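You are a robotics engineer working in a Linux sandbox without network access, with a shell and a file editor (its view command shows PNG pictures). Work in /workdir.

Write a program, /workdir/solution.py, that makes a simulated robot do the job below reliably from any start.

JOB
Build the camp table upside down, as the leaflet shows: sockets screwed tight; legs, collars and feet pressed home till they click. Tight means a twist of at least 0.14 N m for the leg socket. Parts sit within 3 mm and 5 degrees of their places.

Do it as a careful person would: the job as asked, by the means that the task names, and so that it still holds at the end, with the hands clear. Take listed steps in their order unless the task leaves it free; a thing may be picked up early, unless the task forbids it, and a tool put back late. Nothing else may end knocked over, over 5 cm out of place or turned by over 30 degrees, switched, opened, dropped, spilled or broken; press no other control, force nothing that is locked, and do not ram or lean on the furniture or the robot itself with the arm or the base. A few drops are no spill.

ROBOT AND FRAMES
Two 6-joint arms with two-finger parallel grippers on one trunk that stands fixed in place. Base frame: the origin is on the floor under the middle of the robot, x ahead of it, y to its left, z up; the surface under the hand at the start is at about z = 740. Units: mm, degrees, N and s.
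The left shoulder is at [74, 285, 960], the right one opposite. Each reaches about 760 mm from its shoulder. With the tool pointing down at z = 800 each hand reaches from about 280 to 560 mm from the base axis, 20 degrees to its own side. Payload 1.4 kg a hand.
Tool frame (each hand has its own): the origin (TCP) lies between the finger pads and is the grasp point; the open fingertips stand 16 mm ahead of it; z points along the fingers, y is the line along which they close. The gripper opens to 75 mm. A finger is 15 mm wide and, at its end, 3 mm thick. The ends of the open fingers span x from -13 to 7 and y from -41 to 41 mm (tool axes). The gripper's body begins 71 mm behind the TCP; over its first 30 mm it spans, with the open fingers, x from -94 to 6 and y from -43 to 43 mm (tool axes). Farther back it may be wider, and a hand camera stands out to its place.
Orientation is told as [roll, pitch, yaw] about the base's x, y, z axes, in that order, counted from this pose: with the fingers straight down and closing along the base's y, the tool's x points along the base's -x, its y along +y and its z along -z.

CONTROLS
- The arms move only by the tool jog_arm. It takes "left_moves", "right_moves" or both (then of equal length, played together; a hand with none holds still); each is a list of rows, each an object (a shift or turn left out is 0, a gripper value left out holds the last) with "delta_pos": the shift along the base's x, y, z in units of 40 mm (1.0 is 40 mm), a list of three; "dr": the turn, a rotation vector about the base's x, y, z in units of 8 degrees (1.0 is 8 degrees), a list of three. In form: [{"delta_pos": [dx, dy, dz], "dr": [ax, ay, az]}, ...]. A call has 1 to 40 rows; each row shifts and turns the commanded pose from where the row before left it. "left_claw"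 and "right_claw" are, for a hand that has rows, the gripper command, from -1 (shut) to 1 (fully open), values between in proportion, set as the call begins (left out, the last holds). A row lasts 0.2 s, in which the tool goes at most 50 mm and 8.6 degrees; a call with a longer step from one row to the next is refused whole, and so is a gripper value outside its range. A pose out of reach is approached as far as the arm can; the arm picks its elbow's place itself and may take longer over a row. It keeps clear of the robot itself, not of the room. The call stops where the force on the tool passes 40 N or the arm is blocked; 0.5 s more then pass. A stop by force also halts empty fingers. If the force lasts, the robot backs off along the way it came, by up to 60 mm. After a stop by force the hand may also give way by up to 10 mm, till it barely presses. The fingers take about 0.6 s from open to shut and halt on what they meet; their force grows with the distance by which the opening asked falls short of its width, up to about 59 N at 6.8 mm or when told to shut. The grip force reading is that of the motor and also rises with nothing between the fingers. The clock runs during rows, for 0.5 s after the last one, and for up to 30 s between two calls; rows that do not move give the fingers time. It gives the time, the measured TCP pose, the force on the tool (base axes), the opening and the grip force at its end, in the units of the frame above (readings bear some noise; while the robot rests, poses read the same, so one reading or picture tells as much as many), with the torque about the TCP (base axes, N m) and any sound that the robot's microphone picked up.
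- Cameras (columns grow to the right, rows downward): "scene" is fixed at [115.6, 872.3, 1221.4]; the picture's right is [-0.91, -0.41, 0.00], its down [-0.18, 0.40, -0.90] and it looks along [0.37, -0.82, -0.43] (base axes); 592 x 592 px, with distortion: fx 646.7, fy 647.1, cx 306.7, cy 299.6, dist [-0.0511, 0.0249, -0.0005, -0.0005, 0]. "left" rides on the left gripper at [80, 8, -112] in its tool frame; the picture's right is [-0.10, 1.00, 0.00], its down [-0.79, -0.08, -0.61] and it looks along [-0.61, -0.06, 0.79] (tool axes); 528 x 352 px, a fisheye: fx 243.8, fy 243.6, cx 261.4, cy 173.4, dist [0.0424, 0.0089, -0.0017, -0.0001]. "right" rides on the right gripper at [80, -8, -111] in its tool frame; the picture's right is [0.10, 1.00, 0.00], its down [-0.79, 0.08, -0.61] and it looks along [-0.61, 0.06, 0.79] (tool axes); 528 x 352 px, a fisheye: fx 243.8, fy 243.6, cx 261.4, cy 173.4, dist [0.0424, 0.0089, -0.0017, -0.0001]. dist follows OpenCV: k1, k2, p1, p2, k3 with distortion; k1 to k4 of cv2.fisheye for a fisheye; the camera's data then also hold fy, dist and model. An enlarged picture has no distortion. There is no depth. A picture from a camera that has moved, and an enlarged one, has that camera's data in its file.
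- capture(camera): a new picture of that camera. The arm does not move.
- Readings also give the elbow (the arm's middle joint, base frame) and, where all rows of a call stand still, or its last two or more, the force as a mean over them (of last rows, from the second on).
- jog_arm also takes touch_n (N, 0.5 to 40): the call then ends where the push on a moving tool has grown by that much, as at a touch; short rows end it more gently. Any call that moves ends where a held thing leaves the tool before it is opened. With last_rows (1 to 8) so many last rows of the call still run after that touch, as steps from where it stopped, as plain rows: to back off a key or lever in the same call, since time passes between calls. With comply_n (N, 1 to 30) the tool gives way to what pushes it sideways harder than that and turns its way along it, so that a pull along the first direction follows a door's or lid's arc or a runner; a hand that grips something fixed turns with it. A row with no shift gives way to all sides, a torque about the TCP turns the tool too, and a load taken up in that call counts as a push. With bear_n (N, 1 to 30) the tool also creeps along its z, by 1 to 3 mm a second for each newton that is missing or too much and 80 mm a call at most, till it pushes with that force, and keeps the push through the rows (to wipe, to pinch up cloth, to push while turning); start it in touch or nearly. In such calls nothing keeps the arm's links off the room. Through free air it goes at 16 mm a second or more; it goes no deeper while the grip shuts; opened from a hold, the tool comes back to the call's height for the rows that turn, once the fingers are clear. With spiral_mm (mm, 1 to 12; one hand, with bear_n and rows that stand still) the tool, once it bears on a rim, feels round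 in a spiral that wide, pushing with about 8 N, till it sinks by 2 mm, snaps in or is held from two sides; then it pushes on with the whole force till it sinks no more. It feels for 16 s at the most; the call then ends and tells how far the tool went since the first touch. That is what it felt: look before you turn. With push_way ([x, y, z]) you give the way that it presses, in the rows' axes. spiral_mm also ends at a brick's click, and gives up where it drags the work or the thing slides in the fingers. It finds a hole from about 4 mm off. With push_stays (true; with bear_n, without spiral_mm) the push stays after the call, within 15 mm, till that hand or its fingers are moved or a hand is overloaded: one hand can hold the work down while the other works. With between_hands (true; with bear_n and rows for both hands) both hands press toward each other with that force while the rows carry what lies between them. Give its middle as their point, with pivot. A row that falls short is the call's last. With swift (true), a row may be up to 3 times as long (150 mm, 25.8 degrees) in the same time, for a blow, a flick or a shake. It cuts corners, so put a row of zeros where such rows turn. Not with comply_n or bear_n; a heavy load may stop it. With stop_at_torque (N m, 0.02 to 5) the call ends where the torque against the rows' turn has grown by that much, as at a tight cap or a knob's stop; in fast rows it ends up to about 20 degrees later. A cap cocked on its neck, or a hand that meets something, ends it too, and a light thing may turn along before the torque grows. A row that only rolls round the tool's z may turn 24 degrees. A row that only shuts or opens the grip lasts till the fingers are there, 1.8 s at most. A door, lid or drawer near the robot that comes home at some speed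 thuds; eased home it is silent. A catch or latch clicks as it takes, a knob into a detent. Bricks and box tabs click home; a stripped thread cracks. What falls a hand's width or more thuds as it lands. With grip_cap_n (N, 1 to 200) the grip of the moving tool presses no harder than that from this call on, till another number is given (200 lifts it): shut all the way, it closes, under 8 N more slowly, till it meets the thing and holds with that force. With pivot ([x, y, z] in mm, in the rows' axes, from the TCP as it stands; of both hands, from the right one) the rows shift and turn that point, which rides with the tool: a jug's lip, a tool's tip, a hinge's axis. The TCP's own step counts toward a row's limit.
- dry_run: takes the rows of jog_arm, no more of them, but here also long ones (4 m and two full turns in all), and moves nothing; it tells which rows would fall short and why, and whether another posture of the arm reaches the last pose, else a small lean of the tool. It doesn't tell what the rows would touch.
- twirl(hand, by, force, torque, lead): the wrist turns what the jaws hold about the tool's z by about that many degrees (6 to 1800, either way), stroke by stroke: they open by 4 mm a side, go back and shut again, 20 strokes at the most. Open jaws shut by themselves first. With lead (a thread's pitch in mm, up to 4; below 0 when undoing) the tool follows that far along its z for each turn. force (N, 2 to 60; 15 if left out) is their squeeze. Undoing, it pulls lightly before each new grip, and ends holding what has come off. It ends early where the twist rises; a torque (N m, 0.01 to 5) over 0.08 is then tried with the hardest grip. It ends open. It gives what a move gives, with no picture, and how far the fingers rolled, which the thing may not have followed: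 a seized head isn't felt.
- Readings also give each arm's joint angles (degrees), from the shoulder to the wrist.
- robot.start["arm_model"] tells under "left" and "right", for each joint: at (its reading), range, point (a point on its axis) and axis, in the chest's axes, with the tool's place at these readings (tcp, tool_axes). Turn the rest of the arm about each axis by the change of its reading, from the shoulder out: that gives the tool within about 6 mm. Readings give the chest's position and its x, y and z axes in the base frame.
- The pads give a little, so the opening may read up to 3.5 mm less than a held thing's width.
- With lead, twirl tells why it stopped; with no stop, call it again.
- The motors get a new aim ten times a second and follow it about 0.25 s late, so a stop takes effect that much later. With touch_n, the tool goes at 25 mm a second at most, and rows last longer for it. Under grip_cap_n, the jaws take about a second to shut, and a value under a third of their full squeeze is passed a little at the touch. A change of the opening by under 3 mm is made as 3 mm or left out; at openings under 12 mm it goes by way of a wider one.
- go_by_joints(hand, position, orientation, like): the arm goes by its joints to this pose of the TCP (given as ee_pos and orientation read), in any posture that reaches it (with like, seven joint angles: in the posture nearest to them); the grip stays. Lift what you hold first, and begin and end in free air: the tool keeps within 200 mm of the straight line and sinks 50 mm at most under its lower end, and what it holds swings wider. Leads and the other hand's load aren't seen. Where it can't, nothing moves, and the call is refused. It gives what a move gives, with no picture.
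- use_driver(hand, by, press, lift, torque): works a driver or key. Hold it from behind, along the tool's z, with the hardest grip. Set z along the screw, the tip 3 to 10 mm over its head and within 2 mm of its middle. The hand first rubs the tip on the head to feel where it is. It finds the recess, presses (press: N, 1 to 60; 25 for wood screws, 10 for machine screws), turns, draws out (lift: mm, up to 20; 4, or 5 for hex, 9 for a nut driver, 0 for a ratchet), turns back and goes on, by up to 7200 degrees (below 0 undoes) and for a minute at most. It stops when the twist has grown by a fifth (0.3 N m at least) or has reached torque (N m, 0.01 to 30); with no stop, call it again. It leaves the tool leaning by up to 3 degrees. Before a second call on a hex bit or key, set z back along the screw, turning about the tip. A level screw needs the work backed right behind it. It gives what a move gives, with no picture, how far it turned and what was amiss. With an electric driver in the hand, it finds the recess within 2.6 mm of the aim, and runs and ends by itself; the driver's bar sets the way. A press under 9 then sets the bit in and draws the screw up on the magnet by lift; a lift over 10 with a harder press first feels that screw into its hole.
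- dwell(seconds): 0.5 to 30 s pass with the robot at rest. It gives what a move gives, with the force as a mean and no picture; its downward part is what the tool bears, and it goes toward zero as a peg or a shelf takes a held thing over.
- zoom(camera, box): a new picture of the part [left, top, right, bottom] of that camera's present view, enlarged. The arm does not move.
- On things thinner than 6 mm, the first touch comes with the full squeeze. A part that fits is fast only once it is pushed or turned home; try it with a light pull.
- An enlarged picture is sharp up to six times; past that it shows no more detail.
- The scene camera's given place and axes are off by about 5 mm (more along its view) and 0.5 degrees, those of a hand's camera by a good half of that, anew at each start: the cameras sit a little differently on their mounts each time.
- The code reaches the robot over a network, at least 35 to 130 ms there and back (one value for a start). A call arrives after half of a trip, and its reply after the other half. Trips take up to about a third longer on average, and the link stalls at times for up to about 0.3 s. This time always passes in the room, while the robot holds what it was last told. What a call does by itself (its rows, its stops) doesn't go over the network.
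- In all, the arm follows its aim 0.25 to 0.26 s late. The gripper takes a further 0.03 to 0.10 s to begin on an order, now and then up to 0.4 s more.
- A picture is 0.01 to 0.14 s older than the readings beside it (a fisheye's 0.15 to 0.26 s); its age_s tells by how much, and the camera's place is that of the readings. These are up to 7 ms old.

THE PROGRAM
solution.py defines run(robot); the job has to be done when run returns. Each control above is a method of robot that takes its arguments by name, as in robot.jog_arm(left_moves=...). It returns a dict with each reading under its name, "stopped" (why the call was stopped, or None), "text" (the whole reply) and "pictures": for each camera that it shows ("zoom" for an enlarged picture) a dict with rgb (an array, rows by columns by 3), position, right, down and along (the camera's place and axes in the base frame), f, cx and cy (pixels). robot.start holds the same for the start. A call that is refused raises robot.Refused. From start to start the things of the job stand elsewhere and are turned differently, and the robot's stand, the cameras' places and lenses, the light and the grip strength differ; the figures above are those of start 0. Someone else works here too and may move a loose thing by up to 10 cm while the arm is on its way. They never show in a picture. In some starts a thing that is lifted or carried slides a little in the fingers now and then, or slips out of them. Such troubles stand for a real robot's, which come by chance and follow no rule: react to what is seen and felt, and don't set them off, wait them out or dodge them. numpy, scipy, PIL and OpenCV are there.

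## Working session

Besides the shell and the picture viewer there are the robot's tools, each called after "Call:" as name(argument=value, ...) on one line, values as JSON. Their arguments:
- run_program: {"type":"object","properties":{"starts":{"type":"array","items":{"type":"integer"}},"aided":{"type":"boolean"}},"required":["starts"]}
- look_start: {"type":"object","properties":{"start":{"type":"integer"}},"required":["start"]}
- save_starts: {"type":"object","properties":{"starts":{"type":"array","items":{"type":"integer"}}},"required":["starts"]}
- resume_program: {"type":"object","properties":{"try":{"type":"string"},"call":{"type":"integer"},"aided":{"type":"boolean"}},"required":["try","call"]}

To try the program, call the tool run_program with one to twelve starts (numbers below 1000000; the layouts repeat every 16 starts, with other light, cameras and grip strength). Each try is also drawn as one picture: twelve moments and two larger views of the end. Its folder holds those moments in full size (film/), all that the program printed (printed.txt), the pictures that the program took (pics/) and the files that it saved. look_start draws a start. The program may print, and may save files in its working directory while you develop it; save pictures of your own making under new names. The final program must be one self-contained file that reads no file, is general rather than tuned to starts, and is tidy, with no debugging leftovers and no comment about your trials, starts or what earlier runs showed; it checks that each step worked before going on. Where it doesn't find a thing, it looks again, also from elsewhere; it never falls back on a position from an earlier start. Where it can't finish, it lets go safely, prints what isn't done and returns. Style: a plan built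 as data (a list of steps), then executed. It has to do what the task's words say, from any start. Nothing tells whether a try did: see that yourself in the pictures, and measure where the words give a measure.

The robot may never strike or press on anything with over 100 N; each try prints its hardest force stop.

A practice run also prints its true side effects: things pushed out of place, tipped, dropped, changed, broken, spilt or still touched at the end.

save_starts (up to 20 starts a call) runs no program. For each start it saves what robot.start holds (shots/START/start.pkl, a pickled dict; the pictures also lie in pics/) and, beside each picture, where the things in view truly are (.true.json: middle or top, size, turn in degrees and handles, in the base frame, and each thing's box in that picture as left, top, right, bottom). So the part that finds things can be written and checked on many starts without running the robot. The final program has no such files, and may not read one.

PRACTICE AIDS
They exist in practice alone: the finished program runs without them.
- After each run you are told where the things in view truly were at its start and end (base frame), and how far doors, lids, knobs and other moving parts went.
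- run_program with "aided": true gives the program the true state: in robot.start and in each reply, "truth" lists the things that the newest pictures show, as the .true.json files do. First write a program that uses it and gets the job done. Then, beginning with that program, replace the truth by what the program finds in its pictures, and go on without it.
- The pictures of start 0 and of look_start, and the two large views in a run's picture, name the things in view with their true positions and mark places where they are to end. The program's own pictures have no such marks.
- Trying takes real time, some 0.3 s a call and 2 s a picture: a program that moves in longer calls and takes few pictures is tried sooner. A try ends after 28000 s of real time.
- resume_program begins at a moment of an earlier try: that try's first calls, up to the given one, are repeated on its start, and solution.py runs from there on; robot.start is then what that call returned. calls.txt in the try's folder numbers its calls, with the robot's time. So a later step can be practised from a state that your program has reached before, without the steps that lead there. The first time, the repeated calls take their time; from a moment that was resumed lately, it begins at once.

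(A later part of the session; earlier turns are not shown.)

```bash
cd /workdir; cat src/a_geo.py src/b_shapes.py
```

```text
"""Builds the camp table upside down: sockets, legs, braces, collars and feet.

The hand cameras calibrate the arms against the board and the table top, and measure every
part before it is gripped, in the fingers and where it ends up. A small planner picks hand,
grip and path, and sets a part down in between where one grip can't do the move.
Lengths are in mm, angles in degrees, poses are 4x4 matrices in the robot's base frame.
"""
import functools
import itertools
import math
from dataclasses import dataclass, field

import cv2
import numpy as np
from scipy.ndimage import gaussian_filter1d, maximum_filter1d
from scipy.sparse.csgraph import dijkstra
from scipy.spatial.distance import cdist
from scipy.spatial.transform import Rotation

cv2.setNumThreads(1)


class Setback(Exception):
    """An attempt didn't work out; looking again and retrying may help."""


# ---------------------------------------------------------------- rigid motion

EX, EY, UP = np.eye(3)


def norm(v):
    return np.sqrt(np.sum(np.square(v), axis=-1))


def unit(v):
    v = np.asarray(v, float)
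    return v / np.maximum(norm(v), 1e-12)[..., None]


def rotation(vector):
    return Rotation.from_rotvec(vector, degrees=True).as_matrix()


def rotvec(matrix):
    return Rotation.from_matrix(matrix).as_rotvec(degrees=True)


def pose(turn=np.eye(3), at=(0, 0, 0)):
    turn, at = np.asarray(turn, float), np.asarray(at, float)
    out = np.zeros(np.broadcast_shapes(turn.shape[:-2], at.shape[:-1]) + (4, 4))
    out[..., :3, :3], out[..., :3, 3], out[..., 3, 3] = turn, at, 1
    return out


def shift(x=0.0, y=0.0, z=0.0):
    return pose(at=(x, y, z))


def spin(axis, degrees):
    return pose(rotation(np.multiply.outer(np.asarray(degrees, float), axis)))


def inverse(frame):
    back = np.swapaxes(frame[..., :3, :3], -1, -2)
    return pose(back, -(back @ frame[..., :3, 3:])[..., 0])


def carry(frame, points):
    return np.asarray(points, float) @ frame[:3, :3].T + frame[:3, 3]


def moved(frame, by):
    return pose(frame[..., :3, :3], frame[..., :3, 3] + by)


def nudged(frame, twist):
    """Turns a frame about its own origin and shifts it, both in base axes."""
    return pose(rotation(twist[:3]) @ frame[:3, :3], frame[:3, 3] + twist[3:])


def twist_between(start, end):
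    turn = rotvec(end[..., :3, :3] @ np.swapaxes(start[..., :3, :3], -1, -2))
    return np.concatenate([turn, end[..., :3, 3] - start[..., :3, 3]], -1)


def angle(a, b):
    return np.degrees(np.arccos(np.clip(np.sum(unit(a) * unit(b), -1), -1, 1)))


def swing(a, b):
    """The shortest turn that takes direction a to direction b."""
    return unit(np.cross(a, b)) * angle(a, b)


def pointing(heading, tilt, at):
    """A tool pose: fingers down, then tilted toward the heading."""
    return pose(at=at) @ spin(UP, heading) @ spin(EY, 180 - np.asarray(tilt, float))


# ---------------------------------------------------------------- arm kinematics

HANDS = ("left", "right")
SIDE = {"left": -1.0, "right": 1.0}
MOUNT = {"left": np.array([60.0, 300.0, 960.0]), "right": np.array([60.0, -300.0, 960.0])}
SHOULDER, UPPER_ARM, FOREARM, WRIST = 20.0, 264.0, math.hypot(245, 60), 74.0
FOREARM_BEND = math.atan2(60, 245)
TOOL_OFFSET, TOOL_LENGTH = 44.0, 166.3
JOINT_LOW = np.array([-148.0, -88.0, 22.0, -88.0, 2.0, -118.0])
JOINT_HIGH = np.array([148.0, 118.0, 175.0, 88.0, 178.0, 118.0])
JOINT_STIFFNESS = np.array([80.0, 80.0, 80.0, 10.0, 10.0, 10.0])


def chain(hand, joints):
    """Tool pose, and a point on each joint's axis with that axis."""
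    q = np.radians(joints)[..., None]
    side = SIDE[hand]
    yaw = side * q[..., 0, :]
    out = np.cos(yaw) * EX + np.sin(yaw) * EY
    across = np.cos(yaw) * EY - np.sin(yaw) * EX

    def leaning(t):
        return np.sin(t) * out + np.cos(t) * UP

    pitch = q[..., 1, :] + q[..., 2, :] + q[..., 3, :]
    mount = MOUNT[hand] + 0 * out
    shoulder = mount + SHOULDER * out
    elbow = shoulder + UPPER_ARM * leaning(q[..., 1, :])
    wrist = elbow + FOREARM * leaning(q[..., 1, :] + q[..., 2, :] - FOREARM_BEND)
    cross = wrist + WRIST * leaning(pitch)
    back = leaning(pitch + math.pi / 2)
    sway, roll = side * (math.pi / 2 - q[..., 4, :]), side * q[..., 5, :]
    z = np.cos(sway) * leaning(pitch) + np.sin(sway) * across
    x = np.cos(roll) * back + np.sin(roll) * np.cross(z, back)
    tool = pose(np.stack([x, np.cross(z, x), z], -1), cross + TOOL_LENGTH * z + TOOL_OFFSET * x)
    points = np.stack([mount, shoulder, elbow, wrist, cross, cross], -2)
    axes = np.stack([side * UP + 0 * out, across, across, across, side * back, side * z], -2)
    return tool, points, axes


def forward(hand, joints):
    return chain(hand, joints)[0]


def backward(hand, tool):
    """Joint angles for tool poses; they lie outside the limits where a pose is out of reach."""
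    side = SIDE[hand]
    x, z = tool[..., :3, 0], tool[..., :3, 2]
    cross = tool[..., :3, 3] - TOOL_LENGTH * z - TOOL_OFFSET * x - MOUNT[hand]
    out = unit(cross * [1, 1, 0])
    sway = np.arcsin(np.clip(np.sum(z * np.cross(UP, out), -1), -1, 1))
    pitch = np.arctan2(np.sum(z * out, -1), z[..., 2]) % (2 * math.pi)
    far = np.sum(cross * out, -1) - SHOULDER - WRIST * np.sin(pitch)
    high = cross[..., 2] - WRIST * np.cos(pitch)
    cosine = (far**2 + high**2 - UPPER_ARM**2 - FOREARM**2) / (2 * UPPER_ARM * FOREARM)
    bend = np.arccos(np.clip(cosine, -1, 1))
    lift = np.arctan2(far, high) - np.arctan2(FOREARM * np.sin(bend), UPPER_ARM + FOREARM * np.cos(bend))
    back = np.cos(pitch)[..., None] * out - np.sin(pitch)[..., None] * UP
    roll = np.arctan2(np.sum(x * np.cross(z, back), -1), np.sum(x * back, -1))
    elbow = bend + FOREARM_BEND
    return np.degrees(np.stack([side * np.arctan2(out[..., 1], out[..., 0]), lift, elbow,
                                pitch - lift - elbow, math.pi / 2 - side * sway, side * roll], -1))


def joint_room(joints):
    """Degrees left to the nearest joint limit."""
    return np.minimum(joints - JOINT_LOW, JOINT_HIGH - joints).min(-1)


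def wind_up(hand, joints, force, at):
    """How far the soft joints must be aimed beyond where they stand to exert a force at a point."""
    _, points, axes = chain(hand, joints)
    torques = np.sum(axes * np.cross((at[..., None, :] - points) / 1000, force), -1)
    return np.degrees(torques / JOINT_STIFFNESS)


def weight_torques(hand, joints):
    """Rough gravity load (N m) on the shoulder, the elbow and the two wrist joints."""
    tool, points, axes = chain(hand, joints)
    masses = np.triu(np.tile([1.0, 0.9, 0.75, 0.7], (4, 1)))
    ends = np.concatenate([points[..., 2:5, :], points[..., 4:5, :] + 140 * tool[..., None, :3, 2]], -2)
    levers = masses @ ((points[..., 1:5, :] + ends) / 2) - masses.sum(1)[:, None] * points[..., 1:5, :]
    return np.sum(np.cross(levers, -9.81e-3 * UP) * axes[..., 1:5, :], -1)


# ---------------------------------------------------------------- the kit and the hands

# Heights are counted from the board's face, places from the middle of the board or the top.
BOARD_HALF, BOARD_THICK = np.array([155.0, 418.5]), 11.0
BOARD_HEIGHT = 740 + BOARD_THICK
TABLE_LOW, TABLE_HIGH = np.array([-200.0, -620.0]), np.array([450.0, 620.0])
TOP_HALF, TOP_THICK = np.array([115.0, 160.0]), 5.0
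CORNERS = [(85.0, -130.0), (85.0, 130.0), (-85.0, -130.0), (-85.0, 130.0)]
CUPS = [(115.0, -212.0 - 57 * k) for k in range(4)]
CRADLES = [("short brace", 211.0), ("short brace", 269.0), ("long brace", 327.0), ("long brace", 385.0)]
LEAFLET = (shift(170, 0, -BOARD_THICK) @ spin(EY, 25), (0, -235, 0), (200, 235, 340))
RING = np.stack([np.cos(np.arange(48) * math.pi / 24), np.sin(np.arange(48) * math.pi / 24)], -1)


def lathe(material, profile, frame=np.eye(4)):
    """Convex pieces (material, vertices) of a turned shape given as (radius, height) pairs."""
    rings = [carry(frame, np.c_[r * RING, np.full(len(RING), z)]) for r, z in profile]
    return [(material, np.vstack(pair)) for pair in zip(rings, rings[1:])]


def block(low, high):
    return np.array(list(itertools.product(*zip(low, high))), float)


@dataclass
class Shape:
    """Convex pieces for vision, cylinders for collisions, and what matters for gripping it.

    The bands (from, to, diameter) lie along z; in a brace, whose eyes lie a rod's length to each
    side, along x. The tilts are those in which it rests on a level surface.
    """
    pieces: list
    cylinders: list
    height: float
    bands: list = ()
    rod: float = 0.0
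    symmetries: np.ndarray = field(default_factory=lambda: spin(UP, np.arange(0, 360, 10)))
    tilts: tuple = (0,)

    @property
    def middle(self):
        return np.array([0, 0, self.height / 2])

    @property
    def vertices(self):
        return np.vstack([vertices for _, vertices in self.pieces])


def turned(profiles, steps, bands=(), **more):
    pieces = [piece for material, profile in profiles for piece in lathe(material, profile)]
    cylinders = [((0, 0, low), (0, 0, high), diameter / 2) for low, high, diameter in steps]
    return Shape(pieces, cylinders, steps[-1][1], bands or steps, **more)


def brace_shape(half):
    pieces = lathe("steel", [(3.5, z) for z in np.linspace(25 - half, half - 25, 5)], shift(z=5) @ spin(EY, 90))
    cylinders = [((25 - half, 0, 5), (half - 25, 0, 5), 3.5)]
    for end in (-1, 1):
        pieces += lathe("dark", [(11.3, 0), (12, 0.7), (12, 9.3), (11.3, 10)], shift(x=end * half))
        pieces.append(("dark", block((end * (half - 25), -5, 0.5), (end * (half - 11), 5, 9.5))))
        cylinders.append(((end * half, 0, 0), (end * half, 0, 10), 12))
        cylinders.append(((end * (half - 25), 0, 5), (end * (half - 11), 0, 5), 6))
    return Shape(pieces, cylinders, 10, [(26 - half, half - 26, 7)], half, spin(UP, [0, 180]))


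SHAPES = {
    "socket": turned([("dark", [(14.85, 0), (14.85, 14), (12, 20.3), (12, 39.4), (11.5, 40)])],
                     [(0, 16, 30), (16, 20, 27), (20, 40, 24)], [(0, 14, 30), (20, 40, 24)], tilts=(0, 96.4, 180)),
    "leg": turned([("orange", [(6.5, 0), (8, 1.5), (8, 45), (8, 87.5), (7.5, 88)]),
                   ("steel", [(6, 88), (6, 125), (6, 158), (4.5, 160)])],
                  [(0, 88, 16), (88, 160, 12)], tilts=(90,)),
    "collar": turned([("blue", [(10.4, 0), (11, 0.6), (11, 11.4), (10.4, 12)])], [(0, 12, 22)], tilts=(0, 90)),
    "foot": turned([("dark", [(10.1, 0), (10.1, 12.6), (11.5, 17.6), (11.5, 21), (9.8, 22.7)])],
                   [(0, 14, 20.2), (14, 22.7, 23)], [(15.5, 22, 23)], tilts=(0, 85.4, 180)),
    "long brace": brace_shape(130),
    "short brace": brace_shape(85),
    "stud": turned([("steel", [(3.9, 0), (3.9, 11), (3, 12)])], [(0, 12, 8)]),
    "cup": turned([("steel", [(13, 0), (13, 22)])], [(0, 22, 26)]),
}


def resting(kind, tilt, heading, at):
    """The pose of a part that rests at this tilt, its middle over a point of a level surface."""
    shape = SHAPES[kind]
    frame = spin(UP, heading) @ spin(EY, tilt) @ shift(*-shape.middle)
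    return moved(frame, at - UP * carry(frame, shape.vertices)[:, 2].min())


# Cross sections of a finger from its tip back: z, least x, and its thickness at the front and back edges.
FINGER = [(16, -5.6, 2.7, 2.7), (-11.4, -25.4, 7.6, 5), (-35, -39.3, 17.2, 10), (-53, -68, 25, 18), (-63, -94, 26, 22)]


def finger_pieces(width, sections=FINGER):
    """Both fingers as convex pieces in the tool frame."""
    rings = [np.array([(7, 0, z), (x, 0, z), (7, front, z), (x, back, z)]) + [0, width / 2, 0]
             for z, x, front, back in sections]
    return [np.vstack(pair) * [1, side, 1] for side in (1, -1) for pair in zip(rings, rings[1:])]


def hand_pieces(width):
    half = max(45, width / 2 + 26)
    body = [block((-94, -half, -74), (7, half, -63)), block((-94, -43, -101), (7, 43, -74))]
    body += [vertices for _, vertices in lathe("dark", [(31, -200), (31, -101)], shift(x=-TOOL_OFFSET))]
    return finger_pieces(width) + body


# Where the parts belong on the top, and how far each travels from first touch to home.
LEG_FLOOR = 14.0
SEATS = {"socket": (0, 12), "leg": (LEG_FLOOR, 40 - LEG_FLOOR), "long brace": (LEG_FLOOR + 88, 72),
         "short brace": (LEG_FLOOR + 98, 62), "collar": (LEG_FLOOR + 108, 52), "foot": (LEG_FLOOR + 146, 14)}


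def corners_of(kind, slot):
    return [slot, slot + (1 if kind == "long brace" else 2)] if SHAPES[kind].rod else [slot]


def home(kind, slot):
    x, y = CORNERS[slot]
    height = TOP_THICK + SEATS[kind][0]
    if kind == "long brace":
        return shift(x, 0, height) @ spin(UP, 90)
    return shift(x * (kind != "short brace"), y, height)
```

```bash
cd /workdir; cat src/c_vision.py src/d_belief.py
```

```text
# ---------------------------------------------------------------- pictures and edges


def camera_pose(picture):
    u, _, v = np.linalg.svd(np.c_[picture["right"], picture["down"], picture["along"]])
    return pose(u @ v, picture["position"])


class View:
    """A picture, the best estimate of where it was taken from, and the pixels the robot hides."""

    def __init__(self, picture, frame):
        self.lens = {key: value for key, value in picture.items() if key != "rgb"}
        self.frame = frame
        self.rgb = picture["rgb"]
        self.image = cv2.GaussianBlur(self.rgb.astype(np.float32), (0, 0), 0.7)
        self.hidden = np.zeros(self.rgb.shape[:2], np.uint8)
        if self.lens.get("model") == "fisheye":
            rows, columns = np.indices(self.hidden.shape)
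            self.hidden[np.hypot(columns - self.lens["cx"], rows - self.lens["cy"]) > self.rgb.shape[1] / 2] = 1

    def project(self, points):
        return lens_pixels(self.lens, (np.asarray(points, float) - self.frame[:3, 3]) @ self.frame[:3, :3])

    def distance(self, point):
        return norm(np.asarray(point) - self.frame[:3, 3])

    def on_level(self, pixels, height):
        """Where the rays through these pixels meet a level plane."""
        rays = lens_rays(self.lens, pixels) @ self.frame[:3, :3].T
        return self.frame[:3, 3] + rays * ((height - self.frame[2, 3]) / np.minimum(rays[..., 2:], -1e-3))

    def sample(self, image, pixels, outside=0):
        grid = np.clip(pixels, -9999, 9999).astype(np.float32)
        return cv2.remap(image, grid[..., 0], grid[..., 1], cv2.INTER_LINEAR,
                         borderMode=cv2.BORDER_CONSTANT, borderValue=outside)

    def sees(self, points):
        return self.sample(self.hidden, self.project(points).reshape(1, -1, 2), 1)[0] == 0

    def hide(self, vertices, margin=0.0):
        """Masks a convex body, grown by a margin in mm."""
        local = (vertices - self.frame[:3, 3]) @ self.frame[:3, :3]
        if self.lens.get("model") == "fisheye":
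            a, b = np.triu_indices(len(local[::1 + len(local) // 12]), 1)
            few = local[::1 + len(local) // 12]
            local = np.vstack([local, (few[a] + few[b]) / 2])
        local = local[local[:, 2] > 0.2 * norm(local)]
        if len(local) > 2:
            pixels = np.clip(lens_pixels(self.lens, local), -5000, 5000)
            hull = cv2.convexHull(np.round(pixels).astype(np.int32))
            cv2.fillConvexPoly(self.hidden, hull, 1)
            grow = int(2 * margin * self.lens["f"] / norm(local).max())
            cv2.polylines(self.hidden, [hull], True, 1, max(1, grow))


def fisheye_gain(k, t):
    return 1 + t**2 * (k[0] + t**2 * (k[1] + t**2 * (k[2] + t**2 * k[3])))


def radial_gain(k, r2):
    return 1 + r2 * (k[0] + r2 * (k[1] + r2 * k[4]))


def lens_pixels(lens, local):
    flat, depth = local[..., :2], local[..., 2:]
    if lens.get("model") == "fisheye":
        t = np.arctan2(norm(flat)[..., None], depth)
        flat = unit(flat) * t * fisheye_gain(lens["dist"], np.minimum(t, 1.6))
    else:
        flat = flat / np.maximum(depth, 1e-3)
        if lens.get("model"):
            flat = flat * radial_gain(lens["dist"], np.minimum(norm(flat)[..., None] ** 2, 1.5))
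    return flat * [lens["f"], lens.get("fy", lens["f"])] + [lens["cx"], lens["cy"]]


def lens_rays(lens, pixels):
    seen = (np.asarray(pixels, float) - [lens["cx"], lens["cy"]]) / [lens["f"], lens.get("fy", lens["f"])]
    flat = seen
    for _ in range(6 if lens.get("model") else 0):
        r = norm(flat)[..., None]
        flat = seen / (fisheye_gain(lens["dist"], r) if lens["model"] == "fisheye" else radial_gain(lens["dist"], r**2))
    r = norm(flat)[..., None]
    if lens.get("model") == "fisheye":
        return np.concatenate([unit(flat) * np.sin(r), np.cos(r)], -1)
    return unit(np.concatenate([flat, np.ones_like(r)], -1))


TINTS = {"green": np.array([-1, 2, -1]) / 0.14, "mat": np.array([-1, 0, 1]) / 0.14,
         "blue": np.array([-1, 0, 1]) / 0.18, "orange": np.array([1, -1, 0]) / 0.14}


def tint(colour, material):
    """About 1 or more where a colour is that of the material rather than grey."""
    return (colour @ TINTS[material]) / (colour.sum(-1) + 25)


def greyness(colour):
    """From 0 to 1: how free a colour is of the tints of wood, collars and the top."""
    return np.clip(3 - 2 * np.maximum(np.abs(tint(colour, "blue")), tint(colour, "green")), 0, 1)


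def contrast(material, inside, outside):
    """From 0 to 1: how much a step in colour looks like the rim of this material."""
    steps = np.log((outside + 8) / (inside + 8))
    if material == "dark":
        value = np.minimum(np.maximum(steps.mean(-1), -0.35 * steps.mean(-1)) / 0.25, 1) * greyness(inside)
    elif material == "steel":
        value = norm(steps) / 0.4
    else:
        value = tint(inside, material) - tint(outside, material)
    return np.clip(1.25 * value - 0.25, 0, 1)


@dataclass
class Outline:
    """Points of a model's outline with their outward normals in the picture."""
    points: np.ndarray
    normals: np.ndarray
    materials: np.ndarray

    def only(self, keep):
        return Outline(self.points[keep], self.normals[keep], self.materials[keep])

    def slopes(self, view, centre):
        """Pixels moved along each normal for a twist of the points about a centre."""
        here = view.project(self.points)
        by_shift = np.stack([np.sum((view.project(self.points + 0.1 * axis) - here) * self.normals, -1)
                             for axis in np.eye(3)], -1) / 0.1
        return np.c_[np.radians(np.cross(self.points - centre, by_shift)), by_shift]


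def silhouette(view, pieces, frame, spacing=5.0):
    """The visible outline of a shape made of convex pieces."""
    cover = np.zeros_like(view.hidden)
    points, normals, materials = [], [], []
    for material, vertices in pieces:
        corners = carry(frame, vertices)
        pixels = np.clip(view.project(corners), -3000, 3000)
        loop = cv2.convexHull(pixels.astype(np.float32), returnPoints=False)[:, 0]
        cv2.fillConvexPoly(cover, np.round(pixels[loop] * 16).astype(np.int32), 1, shift=4)
        ahead = np.roll(loop, -1)
        run = pixels[ahead] - pixels[loop]
        ends = np.cumsum(norm(run))
        marks = np.arange(min(spacing, ends[-1]) / 2, ends[-1], spacing)
        k = np.searchsorted(ends, marks)
        back = ((ends[k] - marks) / np.maximum(norm(run[k]), 1e-9))[:, None]
        points.append(corners[ahead[k]] * (1 - back) + corners[loop[k]] * back)
        normals.append(unit(np.c_[run[k, 1], -run[k, 0]]))
        materials += [material] * len(k)
    line = Outline(np.vstack(points), np.vstack(normals), np.array(materials))
    if not len(line.points):
        return line
    beyond = view.project(line.points) + 1.8 * line.normals
    return line.only((view.sample(cover, beyond[None], 1)[0] == 0) & view.sees(line.points))


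def straight_edges(view, frame, runs, spacing):
    """The visible outline of straight edges given as (start, end, outward, material)."""
    points, alongs, outwards, materials = [], [], [], []
    for start, end, outward, material in runs:
        count = int(math.dist(start, end) / spacing) + 1
        points.append(carry(frame, np.linspace(start, end, count)))
        alongs.append(np.tile(frame[:3, :3] @ unit(np.subtract(end, start)), (count, 1)))
        outwards.append(np.tile(frame[:3, :3] @ outward, (count, 1)))
        materials += [material] * count
    points = np.vstack(points)
    here = view.project(points)
    along = unit(view.project(points + np.vstack(alongs)) - here)
    normals = np.c_[along[:, 1], -along[:, 0]]
    normals *= np.sign(np.sum((view.project(points + np.vstack(outwards)) - here) * normals, -1))[:, None]
    apart = norm(np.diff(here, axis=0, prepend=here[:1] + 99))
    spaced = np.diff(np.floor(np.cumsum(np.minimum(apart, 4)) / 4), prepend=-1) > 0
    return Outline(points, normals, np.array(materials)).only(view.sees(points) & spaced)


def scan(view, line, reach):
    """Edges found along each normal within a reach in pixels: their offsets and strengths."""
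    offsets = np.arange(-reach - 4, reach + 5, dtype=float)
    grid = view.project(line.points)[:, None] + line.normals[:, None] * offsets[:, None]
    along = line.normals[:, None, ::-1] * [1, -1]
    colour = sum(view.sample(view.image, grid + step * along) for step in (-1.6, 0, 1.6)) / 3
    blind = maximum_filter1d(view.sample(view.hidden, grid, 1), 7, axis=1)[:, 4:-4]
    slope = norm(gaussian_filter1d(colour, 0.7, axis=1, order=1))
    before, peak, after = slope[:, 3:-5], slope[:, 4:-4], slope[:, 5:-3]
    inside, outside = (colour[:, 1:-7] + colour[:, 2:-6]) / 2, (colour[:, 6:-2] + colour[:, 7:-1]) / 2
    strength = np.zeros(peak.shape)
    for material in set(line.materials):
        rows = line.materials == material
        strength[rows] = contrast(material, inside[rows], outside[rows])
    strength *= (peak > before) & (peak >= after) & (blind == 0)
    strength *= np.clip(2.5 * peak / (maximum_filter1d(peak, 7, axis=1) + 1e-6) - 1, 0, 1)
    bend = np.minimum(before - 2 * peak + after, -1e-6)
    return offsets[4:-4] + np.clip(0.5 * (before - after) / bend, -0.5, 0.5), strength


def best_guess(slopes, strength, mean, covariance, rng):
    """Cross-entropy search for the change that puts most outline points on an edge."""
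    reach = strength.shape[1] // 2
    rows = np.arange(len(slopes))
    weight = np.linalg.inv(covariance)
    centre, spread = mean, covariance
    for _ in range(5):
        blur = max(1.0, 0.25 * math.sqrt(np.mean(np.sum(slopes @ spread * slopes, -1))))
        table = gaussian_filter1d(maximum_filter1d(strength, 1 + 2 * int(blur), axis=1), blur / 2, axis=1)
        guesses = centre + rng.standard_normal((300, len(mean))) @ np.linalg.cholesky(spread).T
        guesses[0] = centre
        columns = np.clip(np.rint(guesses @ slopes.T).astype(int) + reach, 0, 2 * reach)
        merit = 60 * table[rows, columns].mean(-1) - 0.5 * np.sum((guesses - mean) @ weight * (guesses - mean), -1)
        elite = guesses[np.argsort(-merit)[:15]]
        centre, spread = elite[:5].mean(0), 0.7 * np.cov(elite.T) + 0.2 * spread
    return elite[0]


def align(outlines, covariance, noise, rounds=3):
    """Fits a model's parameters to the edges in some pictures.

    outlines(x) lists (view, outline, slopes) for parameters x, whose prior is zero with this
    covariance. Returns x, its covariance, and how well each outline point is matched.
    """
    rng = np.random.default_rng(0)
    weight = np.linalg.inv(covariance)
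    x, final, matched = np.zeros(len(covariance)), covariance, np.zeros(0)
    for turn in range(rounds):
        seen = [entry for entry in outlines(x) if len(entry[2])]
        if not seen:
            return x, covariance, np.zeros(0)
        slopes = np.vstack([entry[2] for entry in seen])
        doubt = covariance * 0.06**turn
        spread = math.sqrt(np.percentile(np.sum(slopes @ doubt * slopes, -1), 80))
        scans = [scan(view, line, int(np.clip(3 * spread, 5, 70))) for view, line, _ in seen]
        offsets, strength = (np.vstack(part) for part in zip(*scans))
        step = best_guess(slopes, strength, np.zeros(len(x)), doubt, rng) if spread > 1.5 else np.zeros(len(x))
        rows = np.arange(len(slopes))
        for tolerance in (3.0, 2.0, 1.5, 1.0, 1.0):
            closeness = strength * np.exp(-0.5 * ((offsets - (slopes @ step)[:, None]) / tolerance) ** 2)
            k = closeness.argmax(1)
            matched = closeness[rows, k]
            pull = slopes.T * matched / noise**2
            final = np.linalg.inv(pull @ slopes + weight)
            step = final @ (pull @ offsets[rows, k] - weight @ x)
        x = x + step
    return x, final, strength[rows, k] * (np.abs(offsets[rows, k] - slopes @ step) < 2)


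@dataclass
class Fit:
    frame: np.ndarray
    covariance: np.ndarray
    matched: np.ndarray

    @property
    def quality(self):
        return float(self.matched.sum() / max(len(self.matched), 12))


def doubt(turns, shifts, axes=np.eye(3)):
    """The covariance of a twist, from standard deviations about and along the given axes."""
    both = np.kron(np.eye(2), axes)
    return both @ np.diag(np.r_[np.broadcast_to(turns, 3), np.broadcast_to(shifts, 3)] ** 2.0) @ both.T


def fit_shape(views, pieces, frame, covariance, pivot=(0, 0, 0), rounds=3):
    """Refines the pose of a shape from its silhouettes; the twist is about its pivot point."""
    start, back = frame @ shift(*pivot), shift(*np.negative(pivot))

    def outlines(x):
        centred = nudged(start, x)
        lines = [(view, silhouette(view, pieces, centred @ back)) for view in views]
        return [(view, line, line.slopes(view, centred[:3, 3])) for view, line in lines]

    x, final, matched = align(outlines, covariance, 1.5, rounds)
    return Fit(nudged(start, x) @ back, final, matched)


def rim_maps(view, material, shrink):
    """For twelve outward directions, how much each pixel of a shrunken picture looks like a rim."""
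    small = cv2.resize(view.image, None, fx=1 / shrink, fy=1 / shrink, interpolation=cv2.INTER_AREA)
    blind = cv2.dilate(cv2.resize(view.hidden, small.shape[1::-1], interpolation=cv2.INTER_NEAREST), np.ones((3, 3)))
    grid = np.moveaxis(np.indices(blind.shape, np.float32)[::-1], 0, -1)
    maps = []
    for direction in RING[::4].astype(np.float32):
        inside, outside, left, right = (cv2.remap(small, grid + step, None, cv2.INTER_LINEAR, borderMode=cv2.BORDER_REPLICATE)
                                        for step in (-direction, direction, direction[::-1] * np.float32([1, -1]),
                                                     direction[::-1] * np.float32([-1, 1])))
        across, along = norm(outside - inside), norm(right - left)
        strength = contrast(material, inside, outside) * np.clip(2 - 2.2 * along / (across + 1e-3), 0, 1)
        spread = cv2.GaussianBlur(cv2.dilate(strength.astype(np.float32), np.ones((3, 3))), (0, 0), 1.0)
        maps.append(np.where(blind, 0.3, spread))
    return np.array(maps, np.float32)


def search(view, guesses, reach):
    """Slides each guess (kind, pose) up to a reach in mm across the picture; lists (score, kind, pose), best first."""
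    centre = carry(guesses[0][1], SHAPES[guesses[0][0]].middle)
    scale = norm(view.project(centre + view.frame[:3, 0]) - view.project(centre))
    shrink = max(1.0, scale / 1.5)
    far = int(reach * scale / shrink) + 1
    maps = functools.cache(lambda material: np.pad(rim_maps(view, material, shrink), [(0, 0)] + [(far, far)] * 2,
                                                   constant_values=0.2))
    found = []
    for kind, frame in guesses:
        line = silhouette(view, SHAPES[kind].pieces, frame, 2.5 * shrink)
        pixels = np.clip((view.project(line.points) + 0.5) / shrink, 0, np.array(view.hidden.shape[::-1]) / shrink - 2)
        directions = np.rint(np.arctan2(line.normals[:, 1], line.normals[:, 0]) * 6 / math.pi).astype(int)
        scores = np.zeros((2 * far + 1, 2 * far + 1), np.float32)
        for material, direction, (u, v) in zip(line.materials, directions, pixels.astype(int)):
            scores += maps(material)[direction, v:v + 2 * far + 1, u:u + 2 * far + 1]
        step = (np.array(np.unravel_index(scores.argmax(), scores.shape))[::-1] - far) * shrink
        middle = carry(frame, SHAPES[kind].middle)
        there = view.on_level(view.project(middle) + step, middle[2])
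        found.append((scores.max() / max(len(pixels), 20), kind, moved(frame, there - middle)))
    return sorted(found, key=lambda entry: -entry[0])


# ---------------------------------------------------------------- where hands, board and top truly are


def rim_runs(half, corner, height, material, eye=None):
    """The straight edges of a slab's outline; sides that face the eye count at their foot."""
    runs = []
    for axis, sign in itertools.product((0, 1), (-1, 1)):
        outward, along = sign * np.eye(3)[axis], np.eye(3)[1 - axis] * (half[1 - axis] - corner)
        middle = outward * half[axis] + UP * (0 if eye is not None and eye @ outward > half[axis] else height)
        runs.append((middle - along, middle + along, outward, material))
    return runs


class Belief:
    """A Kalman filter over each arm's errors and the poses of the board and the table top.

    An arm's errors are: joint offsets, sag under weight, its mount, its camera's seat, and
    play in the joints, which only holds near the posture in which it was seen.
    """

    SPREADS = {"offset": [1.0, 1.5, 1.5, 2.0, 1.5, 2.0], "sag": [0.15, 0.3, 1.0, 1.0],
               "mount": [0.5, 0.8, 0.3, 5.0, 5.0, 4.0], "seat": [0.5, 0.5, 0.5, 4.0, 4.0, 5.0],
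               "play": [0.08, 0.06, 0.06, 0.15, 0.15, 0.2]}
    PLAY_RANGE = 40.0

    def __init__(self, seats):
        self.seats, self.eyes = seats, dict(seats)
        self.last = {hand: np.zeros(6) for hand in HANDS}
        self.slots, spreads = {}, []
        entries = [((hand, name), values) for hand in HANDS for name, values in self.SPREADS.items()]
        for key, values in entries + [("board", [3.0, 20.0, 20.0, 4.0]), ("top", [2.0, 15.0, 15.0])]:
            self.slots[key] = np.arange(len(values)) + len(spreads)
            spreads += values
        self.state, self.covariance = np.zeros(len(spreads)), np.diag(np.square(spreads))

    def begin(self, top):
        """Starts from a rough yaw and place of the top, which lies in the middle of the board."""
        self.state[self.slots["board"]], self.state[self.slots["top"]] = top, top[:3]

    def value(self, *key):
        return self.state[self.slots[key if len(key) > 1 else key[0]]]

    @property
    def board(self):
        return pose(at=self.value("board")[1:]) @ spin(UP, self.value("board")[0])

    @property
    def top(self):
        return pose(at=np.r_[self.value("top")[1:], self.value("board")[3]]) @ spin(UP, self.value("top")[0])

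    def corner(self, index):
        return self.top @ shift(*CORNERS[index], TOP_THICK)

    def kept(self, hand, joints):
        return np.exp(-norm(joints - self.last[hand]) / self.PLAY_RANGE)

    def camera(self, hand, joints):
        bent = joints + self.value(hand, "offset") + self.kept(hand, joints)[..., None] * self.value(hand, "play")
        bent[..., 1:5] += self.value(hand, "sag") * weight_torques(hand, joints)
        mount, seat = pose(at=MOUNT[hand]), self.value(hand, "seat")
        return (nudged(mount, self.value(hand, "mount")) @ inverse(mount) @ forward(hand, bent)
                @ self.seats[hand] @ pose(rotation(seat[:3]), seat[3:]))

    def tool(self, hand, joints):
        return self.camera(hand, joints) @ inverse(self.eyes[hand])

    def joints_for(self, hand, tool, rounds=4):
        """The joint readings at which the fingers truly are at these poses."""
        joints = backward(hand, tool)
        for _ in range(rounds):
            joints = backward(hand, tool @ inverse(self.tool(hand, joints)) @ forward(hand, joints))
        return joints

    def guess_joints(self, hand, tool):
        """The same within a few degrees, but quickly."""
        return backward(hand, tool) - self.value(hand, "offset")

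    def loosen(self, key, spreads):
        """Notes that the board or the top may have been pushed."""
        slots = self.slots[key][:3]
        self.covariance[slots, slots] += np.square(spreads)

    def arrive(self, hand, joints):
        kept, slots = self.kept(hand, joints) * 0.97, self.slots[hand, "play"]
        self.state[slots] *= kept
        self.covariance[slots] *= kept
        self.covariance[:, slots] *= kept
        self.covariance[slots, slots] += (1 - kept**2) * np.square(self.SPREADS["play"])
        self.last[hand] = joints

    def sensitivity(self, hand, joints, camera):
        """How the camera's twist and the poses of board and top depend on the state."""
        _, points, axes = chain(hand, joints)
        by_joint = np.c_[axes, np.radians(np.cross(axes, camera[:3, 3] - points))].T
        out = np.zeros((13, len(self.state)))
        out[:6, self.slots[hand, "offset"]] = out[:6, self.slots[hand, "play"]] = by_joint
        out[:6, self.slots[hand, "sag"]] = by_joint[:, 1:5] * weight_torques(hand, joints)
        by_mount = np.eye(6)
        by_mount[3:, :3] = np.radians(np.cross(np.eye(3), camera[:3, 3] - MOUNT[hand])).T
        out[:6, self.slots[hand, "mount"]] = by_mount
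        out[:6, self.slots[hand, "seat"]] = np.kron(np.eye(2), camera[:3, :3])
        out[6:, np.r_[self.slots["board"], self.slots["top"]]] = np.eye(7)
        return out

    def observe(self, view, hand, joints, fixed=()):
        """Corrects the state from the outlines of the board, the top and the shapes fixed on it.

        Sets the view's pose and returns the share of the top's outline that was matched.
        """
        self.arrive(hand, joints)
        camera, board, top = self.camera(hand, joints), self.board, self.top
        link = self.sensitivity(hand, joints, camera)
        prior = link @ self.covariance @ link.T + np.diag(np.square([0.04] * 3 + [0.15] * 3 + [0.03] + [0.15] * 3
                                                                    + [0.03, 0.1, 0.1]))
        on_top = []

        def outlines(x):
            view.frame = nudged(camera, x[:6])
            new_board, new_top = nudged(board, np.r_[0, 0, x[6:10]]), nudged(top, np.r_[0, 0, x[10:], x[9]])
            eye = carry(inverse(new_top), view.frame[:3, 3])
            lines = [straight_edges(view, new_board, rim_runs(BOARD_HALF, 5, 0, "mat"), 8),
                     straight_edges(view, new_top, rim_runs(TOP_HALF, 14, TOP_THICK, "green", eye), 5)]
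            lines += [silhouette(view, pieces, new_top @ place, 7) for pieces, place in fixed]
            entries = []
            for k, line in enumerate(lines):
                slopes = np.zeros((len(line.points), 13))
                slopes[:, :6] = -line.slopes(view, view.frame[:3, 3])
                own = line.slopes(view, (new_top if k else new_board)[:3, 3])
                slopes[:, [10, 11, 12, 9] if k else [6, 7, 8, 9]] = own[:, 2:]
                entries.append((view, line, slopes))
            on_top[:] = [k > 0 for k, line in enumerate(lines) for _ in line.points]
            return entries

        x, final, matched = align(outlines, prior, 1.0)
        view.frame = camera
        if matched.sum() < max(15, 0.3 * len(matched)):
            return 0.0
        gain = self.covariance @ link.T @ np.linalg.inv(prior)
        self.state = self.state + gain @ x
        self.covariance = self.covariance - gain @ (prior - final) @ gain.T
        self.covariance = (self.covariance + self.covariance.T) / 2
        view.frame = nudged(camera, x[:6])
        return float(matched[on_top].sum() / max(sum(on_top), 12))


def find_top(views, height):
    """A rough yaw and place of the green top: the rectangle that best covers what looks green."""
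    cell = 6.0
    xs, ys = np.arange(0, 1000, cell), np.arange(-700, 700, cell)
    ground = np.stack(np.broadcast_arrays(xs[:, None], ys[None], height + TOP_THICK), -1)
    votes = np.zeros(ground.shape[:2], np.float32)
    for view in views:
        pixels = view.project(ground)
        green = tint(view.sample(view.image, pixels), "green")
        votes += np.where(view.sample(view.hidden, pixels, 1) == 0, np.where(green > 0.9, 1, -0.7), 0)
    grid = np.stack(np.broadcast_arrays(np.arange(-36, 37)[:, None], np.arange(-36, 37)[None], 0), -1) * cell
    best = (0.0, None)
    for yaw in range(-45, 46, 3):
        inside = (np.abs(grid @ rotation(yaw * UP))[..., :2] < TOP_HALF).all(-1).astype(np.float32)
        merit = cv2.filter2D(votes, -1, inside / inside.sum(), borderType=cv2.BORDER_CONSTANT)
        i, j = np.unravel_index(merit.argmax(), merit.shape)
        if merit[i, j] > best[0]:
            best = (merit[i, j], np.array([yaw, xs[i], ys[j], height], float))
    return best[1] if best[0] > 0.2 else None
```

```bash
cd /workdir; cat src/e_arm.py src/f_world.py
```

```text
# ---------------------------------------------------------------- driving an arm and its camera

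OPEN = 75.0


def read_pose(reply, hand):
    turn = Rotation.from_euler("xyz", reply[hand + "_orientation"], degrees=True).as_matrix()
    return pose(turn @ np.diag([-1.0, 1.0, -1.0]), reply[hand + "_ee_pos"])


def between(start, end, count):
    twist = twist_between(start, end)
    return [nudged(start, twist * k / count) for k in range(1, count + 1)]


class Arm:
    """One arm. Its aim is the pose it would read if nothing pushed on it; its tool pose is the true one."""

    def __init__(self, robot, hand, belief):
        self.robot, self.hand, self.belief = robot, hand, belief
        self.reply, self.lens = robot.start, robot.start["pictures"][hand]
        self.aim = self.reading
        self.clicks = 0

    @property
    def reading(self):
        return read_pose(self.reply, self.hand)

    @property
    def joints(self):
        return backward(self.hand, self.reading)

    @property
    def tool(self):
        return self.belief.tool(self.hand, self.joints)

    @property
    def width(self):
        return self.reply[self.hand + "_grip_width"]

    def play(self, aims, rest=1, **options):
        """Moves the aim through these poses, a row each."""
        rows = []
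        for aim in aims:
            for step in between(self.aim, aim, 1 + int(max(norm(twist_between(self.aim, aim).reshape(2, 3)) / (8, 45)))):
                twist = twist_between(self.aim, step)
                rows.append({"delta_pos": (twist[3:] / 40).tolist(), "dr": (twist[:3] / 8).tolist()})
                self.aim = step
        rows += [{}] * rest
        for first in range(0, len(rows), 40):
            self.reply = self.robot.jog_arm(**{self.hand + "_moves": rows[first:first + 40]}, **options)
            self.clicks += "click" in self.reply["text"].lower()
            if self.reply["stopped"]:
                self.aim = self.reading
                raise Setback(f"the {self.hand} arm was stopped: {self.reply['stopped']}")

    def settle(self, goal, within=0.5, give=12.0):
        """Corrects for friction and sag until the readings show this pose, but pushes on nothing."""
        wound = np.zeros(6)
        for _ in range(6):
            self.aim = self.reading
            error = twist_between(self.aim, goal)
            if (norm(error.reshape(2, 3)) < (0.6 * within, within)).all():
                break
            if norm(wound[3:]) > give and norm(error[3:]) > 2:
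                self.play([nudged(self.aim, -wound)])
                self.aim = self.reading
                raise Setback(f"something is in the {self.hand} hand's way")
            self.play([goal], rest=0)
            wound += error
        self.aim = self.reading

    def follow(self, waypoints, pace=30.0):
        """Runs through joint angles, at so many mm a row."""
        aims, here = [], self.joints
        for there in waypoints:
            samples = forward(self.hand, np.linspace(here, there, 21))
            steps = twist_between(samples[:-1], samples[1:])
            count = 1 + int(20 * max(norm(steps[:, :3]).max() / 7, norm(steps[:, 3:]).max() / pace))
            aims += list(forward(self.hand, np.linspace(here, there, count + 1)[1:]))
            here = there
        self.play(aims)
        self.settle(aims[-1], 4.0, 30.0)

    def reading_for(self, tool):
        joints = self.belief.joints_for(self.hand, tool)
        if np.min(joint_room(joints)) < -1:
            raise Setback(f"a pose is out of the {self.hand} arm's reach")
        return forward(self.hand, joints)

    def slide(self, tool, pace=10.0, within=0.5):
        """Moves the tool straight to a true pose."""
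        goal = self.reading_for(tool)
        twist = twist_between(self.aim, goal)
        self.play(between(self.aim, goal, 1 + int(max(norm(twist[:3]) / 5, norm(twist[3:]) / pace))), rest=0)
        if within:
            self.settle(goal, within)

    def lower(self, tool, until):
        """Goes gently down to a height above this pose, or till it is held up; returns the height reached."""
        aimed = self.aim[2, 3] - self.reading[2, 3] + self.tool[2, 3] - tool[2, 3]
        while True:
            height = self.tool[2, 3] - tool[2, 3]
            if height < until + 0.5 or height - aimed > 10:
                return height
            step = np.clip(height - until, 2.5, 5 if height - aimed > 4 else 8)
            aimed -= step
            self.play([self.reading_for(moved(tool, aimed * UP))], rest=0)

    def ease(self):
        """Stops pushing."""
        self.play([self.reading])

    def pushing(self, tool, force):
        """The aim at which the tool, held up at this pose, presses straight down with a force."""
        joints = backward(self.hand, self.reading_for(tool))
        return forward(self.hand, joints + wind_up(self.hand, joints, -force * UP, forward(self.hand, joints)[:3, 3]))

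    def grip(self, width):
        self.play([], rest=3, **{self.hand + "_claw": float(np.clip(2 * width / OPEN - 1, -1, 1))})

    def view(self, picture):
        view = View(picture, self.belief.camera(self.hand, self.joints))
        for vertices in hand_pieces(self.width + 1):
            view.hide(carry(self.tool, vertices), 1.5)
        return view

    def capture(self):
        return self.view(self.robot.capture(camera=self.hand)["pictures"][self.hand])

    def zoom(self, points, margin=8):
        """An enlarged picture that shows these points."""
        camera = self.belief.camera(self.hand, self.joints)
        pixels = lens_pixels(self.lens, carry(inverse(camera), points))
        least = max(45, 60 * self.lens["f"] / norm(np.mean(points, 0) - camera[:3, 3]))
        size = np.array(self.lens["rgb"].shape[1::-1])
        half = np.minimum(max(least, np.ptp(pixels, axis=0).max() / 2 + margin), size / 2)
        middle = np.clip((pixels.min(0) + pixels.max(0)) / 2, half, size - half)
        box = [int(value) for value in np.r_[middle - half, middle + half]]
        return self.view(self.robot.zoom(camera=self.hand, box=box)["pictures"]["zoom"])

    def find_fingers(self):
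        """Measures how the camera sits against the open fingers."""
        tips = finger_pieces(self.width, FINGER[:3])
        view = self.zoom(carry(self.tool, [(7, side * self.width / 2, z) for side in (-1, 1) for z in (16, -20)]))
        view.frame, view.hidden[:] = self.belief.seats[self.hand], 0
        fit = fit_shape([view], [("dark", vertices) for vertices in tips], np.eye(4), doubt(0.1, 3))
        if fit.quality < 0.6:
            raise Setback(f"the {self.hand} fingers don't stand out in the picture")
        self.belief.eyes[self.hand] = inverse(fit.frame) @ view.frame


# ---------------------------------------------------------------- what stands where

PARKED = {hand: backward(hand, pointing(0, 15, MOUNT[hand] + (230, 50, 90))) for hand in HANDS}


@dataclass(eq=False)
class Part:
    """A part of the kit, with its pose relative to the board, the top or a hand."""
    kind: str
    base: str
    local: np.ndarray
    slot: int = None
    done: bool = False


def balls(points, radius):
    points = np.reshape(points, (-1, 3))
    return np.c_[points, np.full(len(points), radius)]


def spaced(start, end, step):
    return np.linspace(start, end, 2 + int(np.max(np.abs(np.subtract(end, start))) / step))


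@functools.cache
def hand_balls(width):
    """Balls (x, y, z, radius) that cover the fingers, the gripper and its camera, in the tool frame."""
    sections, cover = np.array(FINGER)[::-1], []
    for z in (16, 12, 8, 3, -3, -11, -19, -27, -35, -44, -53, -58, -63):
        least, front, back = (np.interp(z, sections[:, 0], sections[:, k]) for k in (1, 2, 3))
        step, radius = (5, 0) if z > -12 else (11, 2)
        face = np.vstack([spaced((7, 0, z), (least, 0, z), step), spaced((7, front, z), (least, back, z), step)])
        cover += [balls((face + [0, width / 2, 0]) * [1, side, 1], radius) for side in (1, -1)]
    half = max(43, width / 2 + 26) - 7
    for z in (-71, -93):
        cover.append(balls([(x, y, z) for x in spaced(-87, 0, 16) for y in spaced(-half, half, 16)], 11))
    cover.append(balls(spaced((-TOOL_OFFSET, 0, -120), (-TOOL_OFFSET, 0, -190), 25), 36))
    cover.append(balls(spaced((-10, 0, -128), (75, 0, -122), 12), 13))
    cover.append(balls([(87, -8, -120), (87, 8, -120)], 23))
    return np.vstack(cover)


@functools.cache
def part_balls(kind):
    cover = []
    for start, end, radius in SHAPES[kind].cylinders:
        axis = spaced(start, end, 7)
        thin = radius < 9
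        cover.append(balls(axis if thin else axis[:, None] + np.c_[radius * RING[::4], np.zeros(12)], radius * thin))
    return np.vstack(cover)


def carry_balls(frames, cover):
    centres = cover[:, :3] @ np.swapaxes(frames[..., :3, :3], -1, -2) + frames[..., None, :3, 3]
    return np.concatenate([centres, np.broadcast_to(cover[:, 3:], centres.shape[:-1] + (1,))], -1)


def link_balls(hand, joints):
    """Balls that cover the elbow, the forearm and the wrist."""
    _, points, axes = chain(hand, joints)
    elbow, wrist, cross = (points[..., k, :] for k in (2, 3, 4))
    centres = [elbow + share * (wrist - elbow) for share in np.linspace(0, 1, 6)]
    centres += [cross, cross - 62 * SIDE[hand] * axes[..., 4, :]]
    return np.concatenate([np.stack(centres, -2), np.full(elbow.shape[:-1] + (len(centres), 1), 48.0)], -1)


def signed_distance(beyond):
    return norm(np.maximum(beyond, 0)) + np.minimum(beyond.max(-1), 0)


class Obstacles:
    """Boxes (frame, low corner, high corner) and cylinders (start, end, radius)."""

    FAR = 25.0

    def __init__(self, boxes, cylinders):
        self.boxes = [(inverse(frame @ shift(*np.add(low, high) / 2)), np.subtract(high, low) / 2)
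                      for frame, low, high in boxes]
        starts, ends, self.radii = (np.array(column, float) for column in zip(*cylinders))
        self.centres, self.axes, self.halves = (starts + ends) / 2, unit(ends - starts), norm(ends - starts) / 2

    def gap(self, covers):
        """The least distance from each set of balls to any obstacle, up to FAR."""
        gaps = np.full(len(covers), self.FAR)
        for first in range(0, len(covers), 64):
            some = covers[first:first + 64].astype(np.float32)
            points, radii = some[..., :3].reshape(-1, 3), some[..., 3].ravel()
            least = np.full(len(points), self.FAR, np.float32)
            for back, half in self.boxes:
                beyond = np.abs(points @ back[:3, :3].T.astype(np.float32) + back[:3, 3].astype(np.float32)) - half
                near = np.flatnonzero(np.maximum(np.maximum(beyond[:, 0], beyond[:, 1]), beyond[:, 2]) < radii + self.FAR)
                least[near] = np.minimum(least[near], signed_distance(beyond[near]) - radii[near])
            reach = np.hypot(self.halves, self.radii) + self.FAR
            rows, k = np.nonzero(cdist(points, self.centres) < reach + radii[:, None])
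            offset = points[rows] - self.centres[k]
            along = np.sum(offset * self.axes[k], -1)
            aside = norm(offset - along[:, None] * self.axes[k])
            distance = signed_distance(np.c_[aside - self.radii[k], np.abs(along) - self.halves[k]]) - radii[rows]
            np.minimum.at(least, rows, distance.astype(np.float32))
            gaps[first:first + 64] = least.reshape(len(some), -1).min(1)
        return gaps


class World:
    def __init__(self, belief, arms):
        self.belief, self.arms = belief, arms
        self.parts = [Part("leg", "board", shift(*cup)) for cup in CUPS]
        self.parts += [Part(kind, "board", shift(0, y, 7)) for kind, y in CRADLES]

    def base(self, name):
        return self.arms[name].tool if name in HANDS else getattr(self.belief, name)

    def frame(self, part):
        return self.base(part.base) @ part.local

    def put(self, part, frame, base="board"):
        part.base, part.local = base, inverse(self.base(base)) @ frame

    def fitted(self, kind, slot):
        return next((part for part in self.parts if (part.kind, part.slot) == (kind, slot)), None)

    def level(self, points, radius=0.0):
        """The height of the highest surface within a radius of each point."""
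        board, top = self.belief.board, self.belief.top
        on_top, on_board = ((np.abs(carry(inverse(frame), points)[..., :2]) < half + radius).all(-1)
                            for frame, half in ((top, TOP_HALF), (board, BOARD_HALF)))
        return board[2, 3] + np.where(on_top, TOP_THICK, np.where(on_board, 0, -BOARD_THICK))

    def rest(self, kind, frame):
        """This pose, raised or lowered until the part touches what is under it."""
        corners = carry(frame, SHAPES[kind].vertices)
        corners = np.vstack([corners, (corners[len(RING):] + corners[:-len(RING)]) / 2])
        return moved(frame, UP * (self.level(corners) - corners[:, 2]).max())

    def loose(self, kind):
        return [part for part in self.parts if part.kind == kind and part.slot is None]

    def held(self, hand):
        return next((part for part in self.parts if part.base == hand), None)

    def mask(self, view, skip=(), within=np.inf):
        """Hides the known things, as far as they are within a distance of the camera."""
        bodies = [carry(self.belief.board @ LEAFLET[0], block(*LEAFLET[1:]))]
        bodies += [carry(frame, vertices[::1 + len(vertices) // 16]) for kind, frame in self.things(skip, True)
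                   for _, vertices in SHAPES[kind].pieces]
        for arm in self.arms.values():
            bodies += [ball[:3] + block((-35,) * 3, (35,) * 3) for ball in link_balls(arm.hand, arm.joints)[:6]]
        for vertices in bodies:
            if view.distance(vertices.mean(0)) < within:
                view.hide(vertices, 2.5)

    def things(self, skip=(), held=False):
        """Shapes and poses of the cups, the bare studs and the parts."""
        things = [("cup", self.belief.board @ shift(*cup)) for cup in CUPS]
        things += [("stud", self.belief.corner(k)) for k in range(4) if not self.fitted("socket", k) and k not in skip]
        return things + [(part.kind, self.frame(part)) for part in self.parts
                         if part not in skip and (held or part.base not in HANDS)]

    def obstacles(self, hand=None, skip=None, surfaces=True, later=False):
        """What is in a hand's way now, or later when the other arm is parked."""
        board, top = self.belief.board, self.belief.top
        boxes = [(board @ LEAFLET[0], *LEAFLET[1:]),
                 (board, (-900, -900, -500), (900, TABLE_LOW[1] + 10, 900)),
                 (np.eye(4), (-100, -440, 800), (170, 440, 880))]
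        if surfaces:
            boxes += [(board, (TABLE_LOW[0], -900, -90), (900, 900, -BOARD_THICK)),
                      (board, (*-BOARD_HALF, -20), (*BOARD_HALF, 0)), (top, (*-TOP_HALF, -9), (*TOP_HALF, TOP_THICK))]
        cylinders = [(*carry(frame, [start, end]), radius) for kind, frame in self.things([skip])
                     for start, end, radius in SHAPES[kind].cylinders]
        cylinders += [(*carry(top, [(x, -100, TOP_THICK), (x, 100, TOP_THICK)]), 3.5) for x in (-43, 43)]
        cylinders += [(*carry(board, [(x, y, 0), (x, y, 14)]), 9) for kind, y in CRADLES
                      for x in (18 - SHAPES[kind].rod, SHAPES[kind].rod - 18)]
        for other in self.arms.values():
            if hand and other.hand != hand:
                joints = PARKED[other.hand] if later else other.joints
                points, tool = chain(other.hand, joints)[1], self.belief.tool(other.hand, joints)
                cylinders += [(points[k], points[k + 1] + 40 * unit(points[k + 1] - points[k]), 65) for k in (1, 2, 3)]
                cylinders += [(*carry(tool, [(-44, 0, -200), (-30, 0, 20)]), 100), (*carry(tool, [(0, 0, -120), (115, 0, -120)]), 40)]
        return Obstacles(boxes, cylinders)

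    def gaps(self, obstacles, hand, joints, width, load=None, spare=0.0):
        """Clearances of an arm in these postures; load is the kind and tool-frame pose of what it holds."""
        cover = hand_balls(round(width))
        cover = cover + np.outer(cover[:, 3] > 0, [0, 0, 0, spare])
        if load:
            cover = np.vstack([cover, carry_balls(load[1], part_balls(load[0]))])
        tools = self.belief.tool(hand, joints)
        return obstacles.gap(np.concatenate([carry_balls(tools, cover), link_balls(hand, joints)], -2))
```

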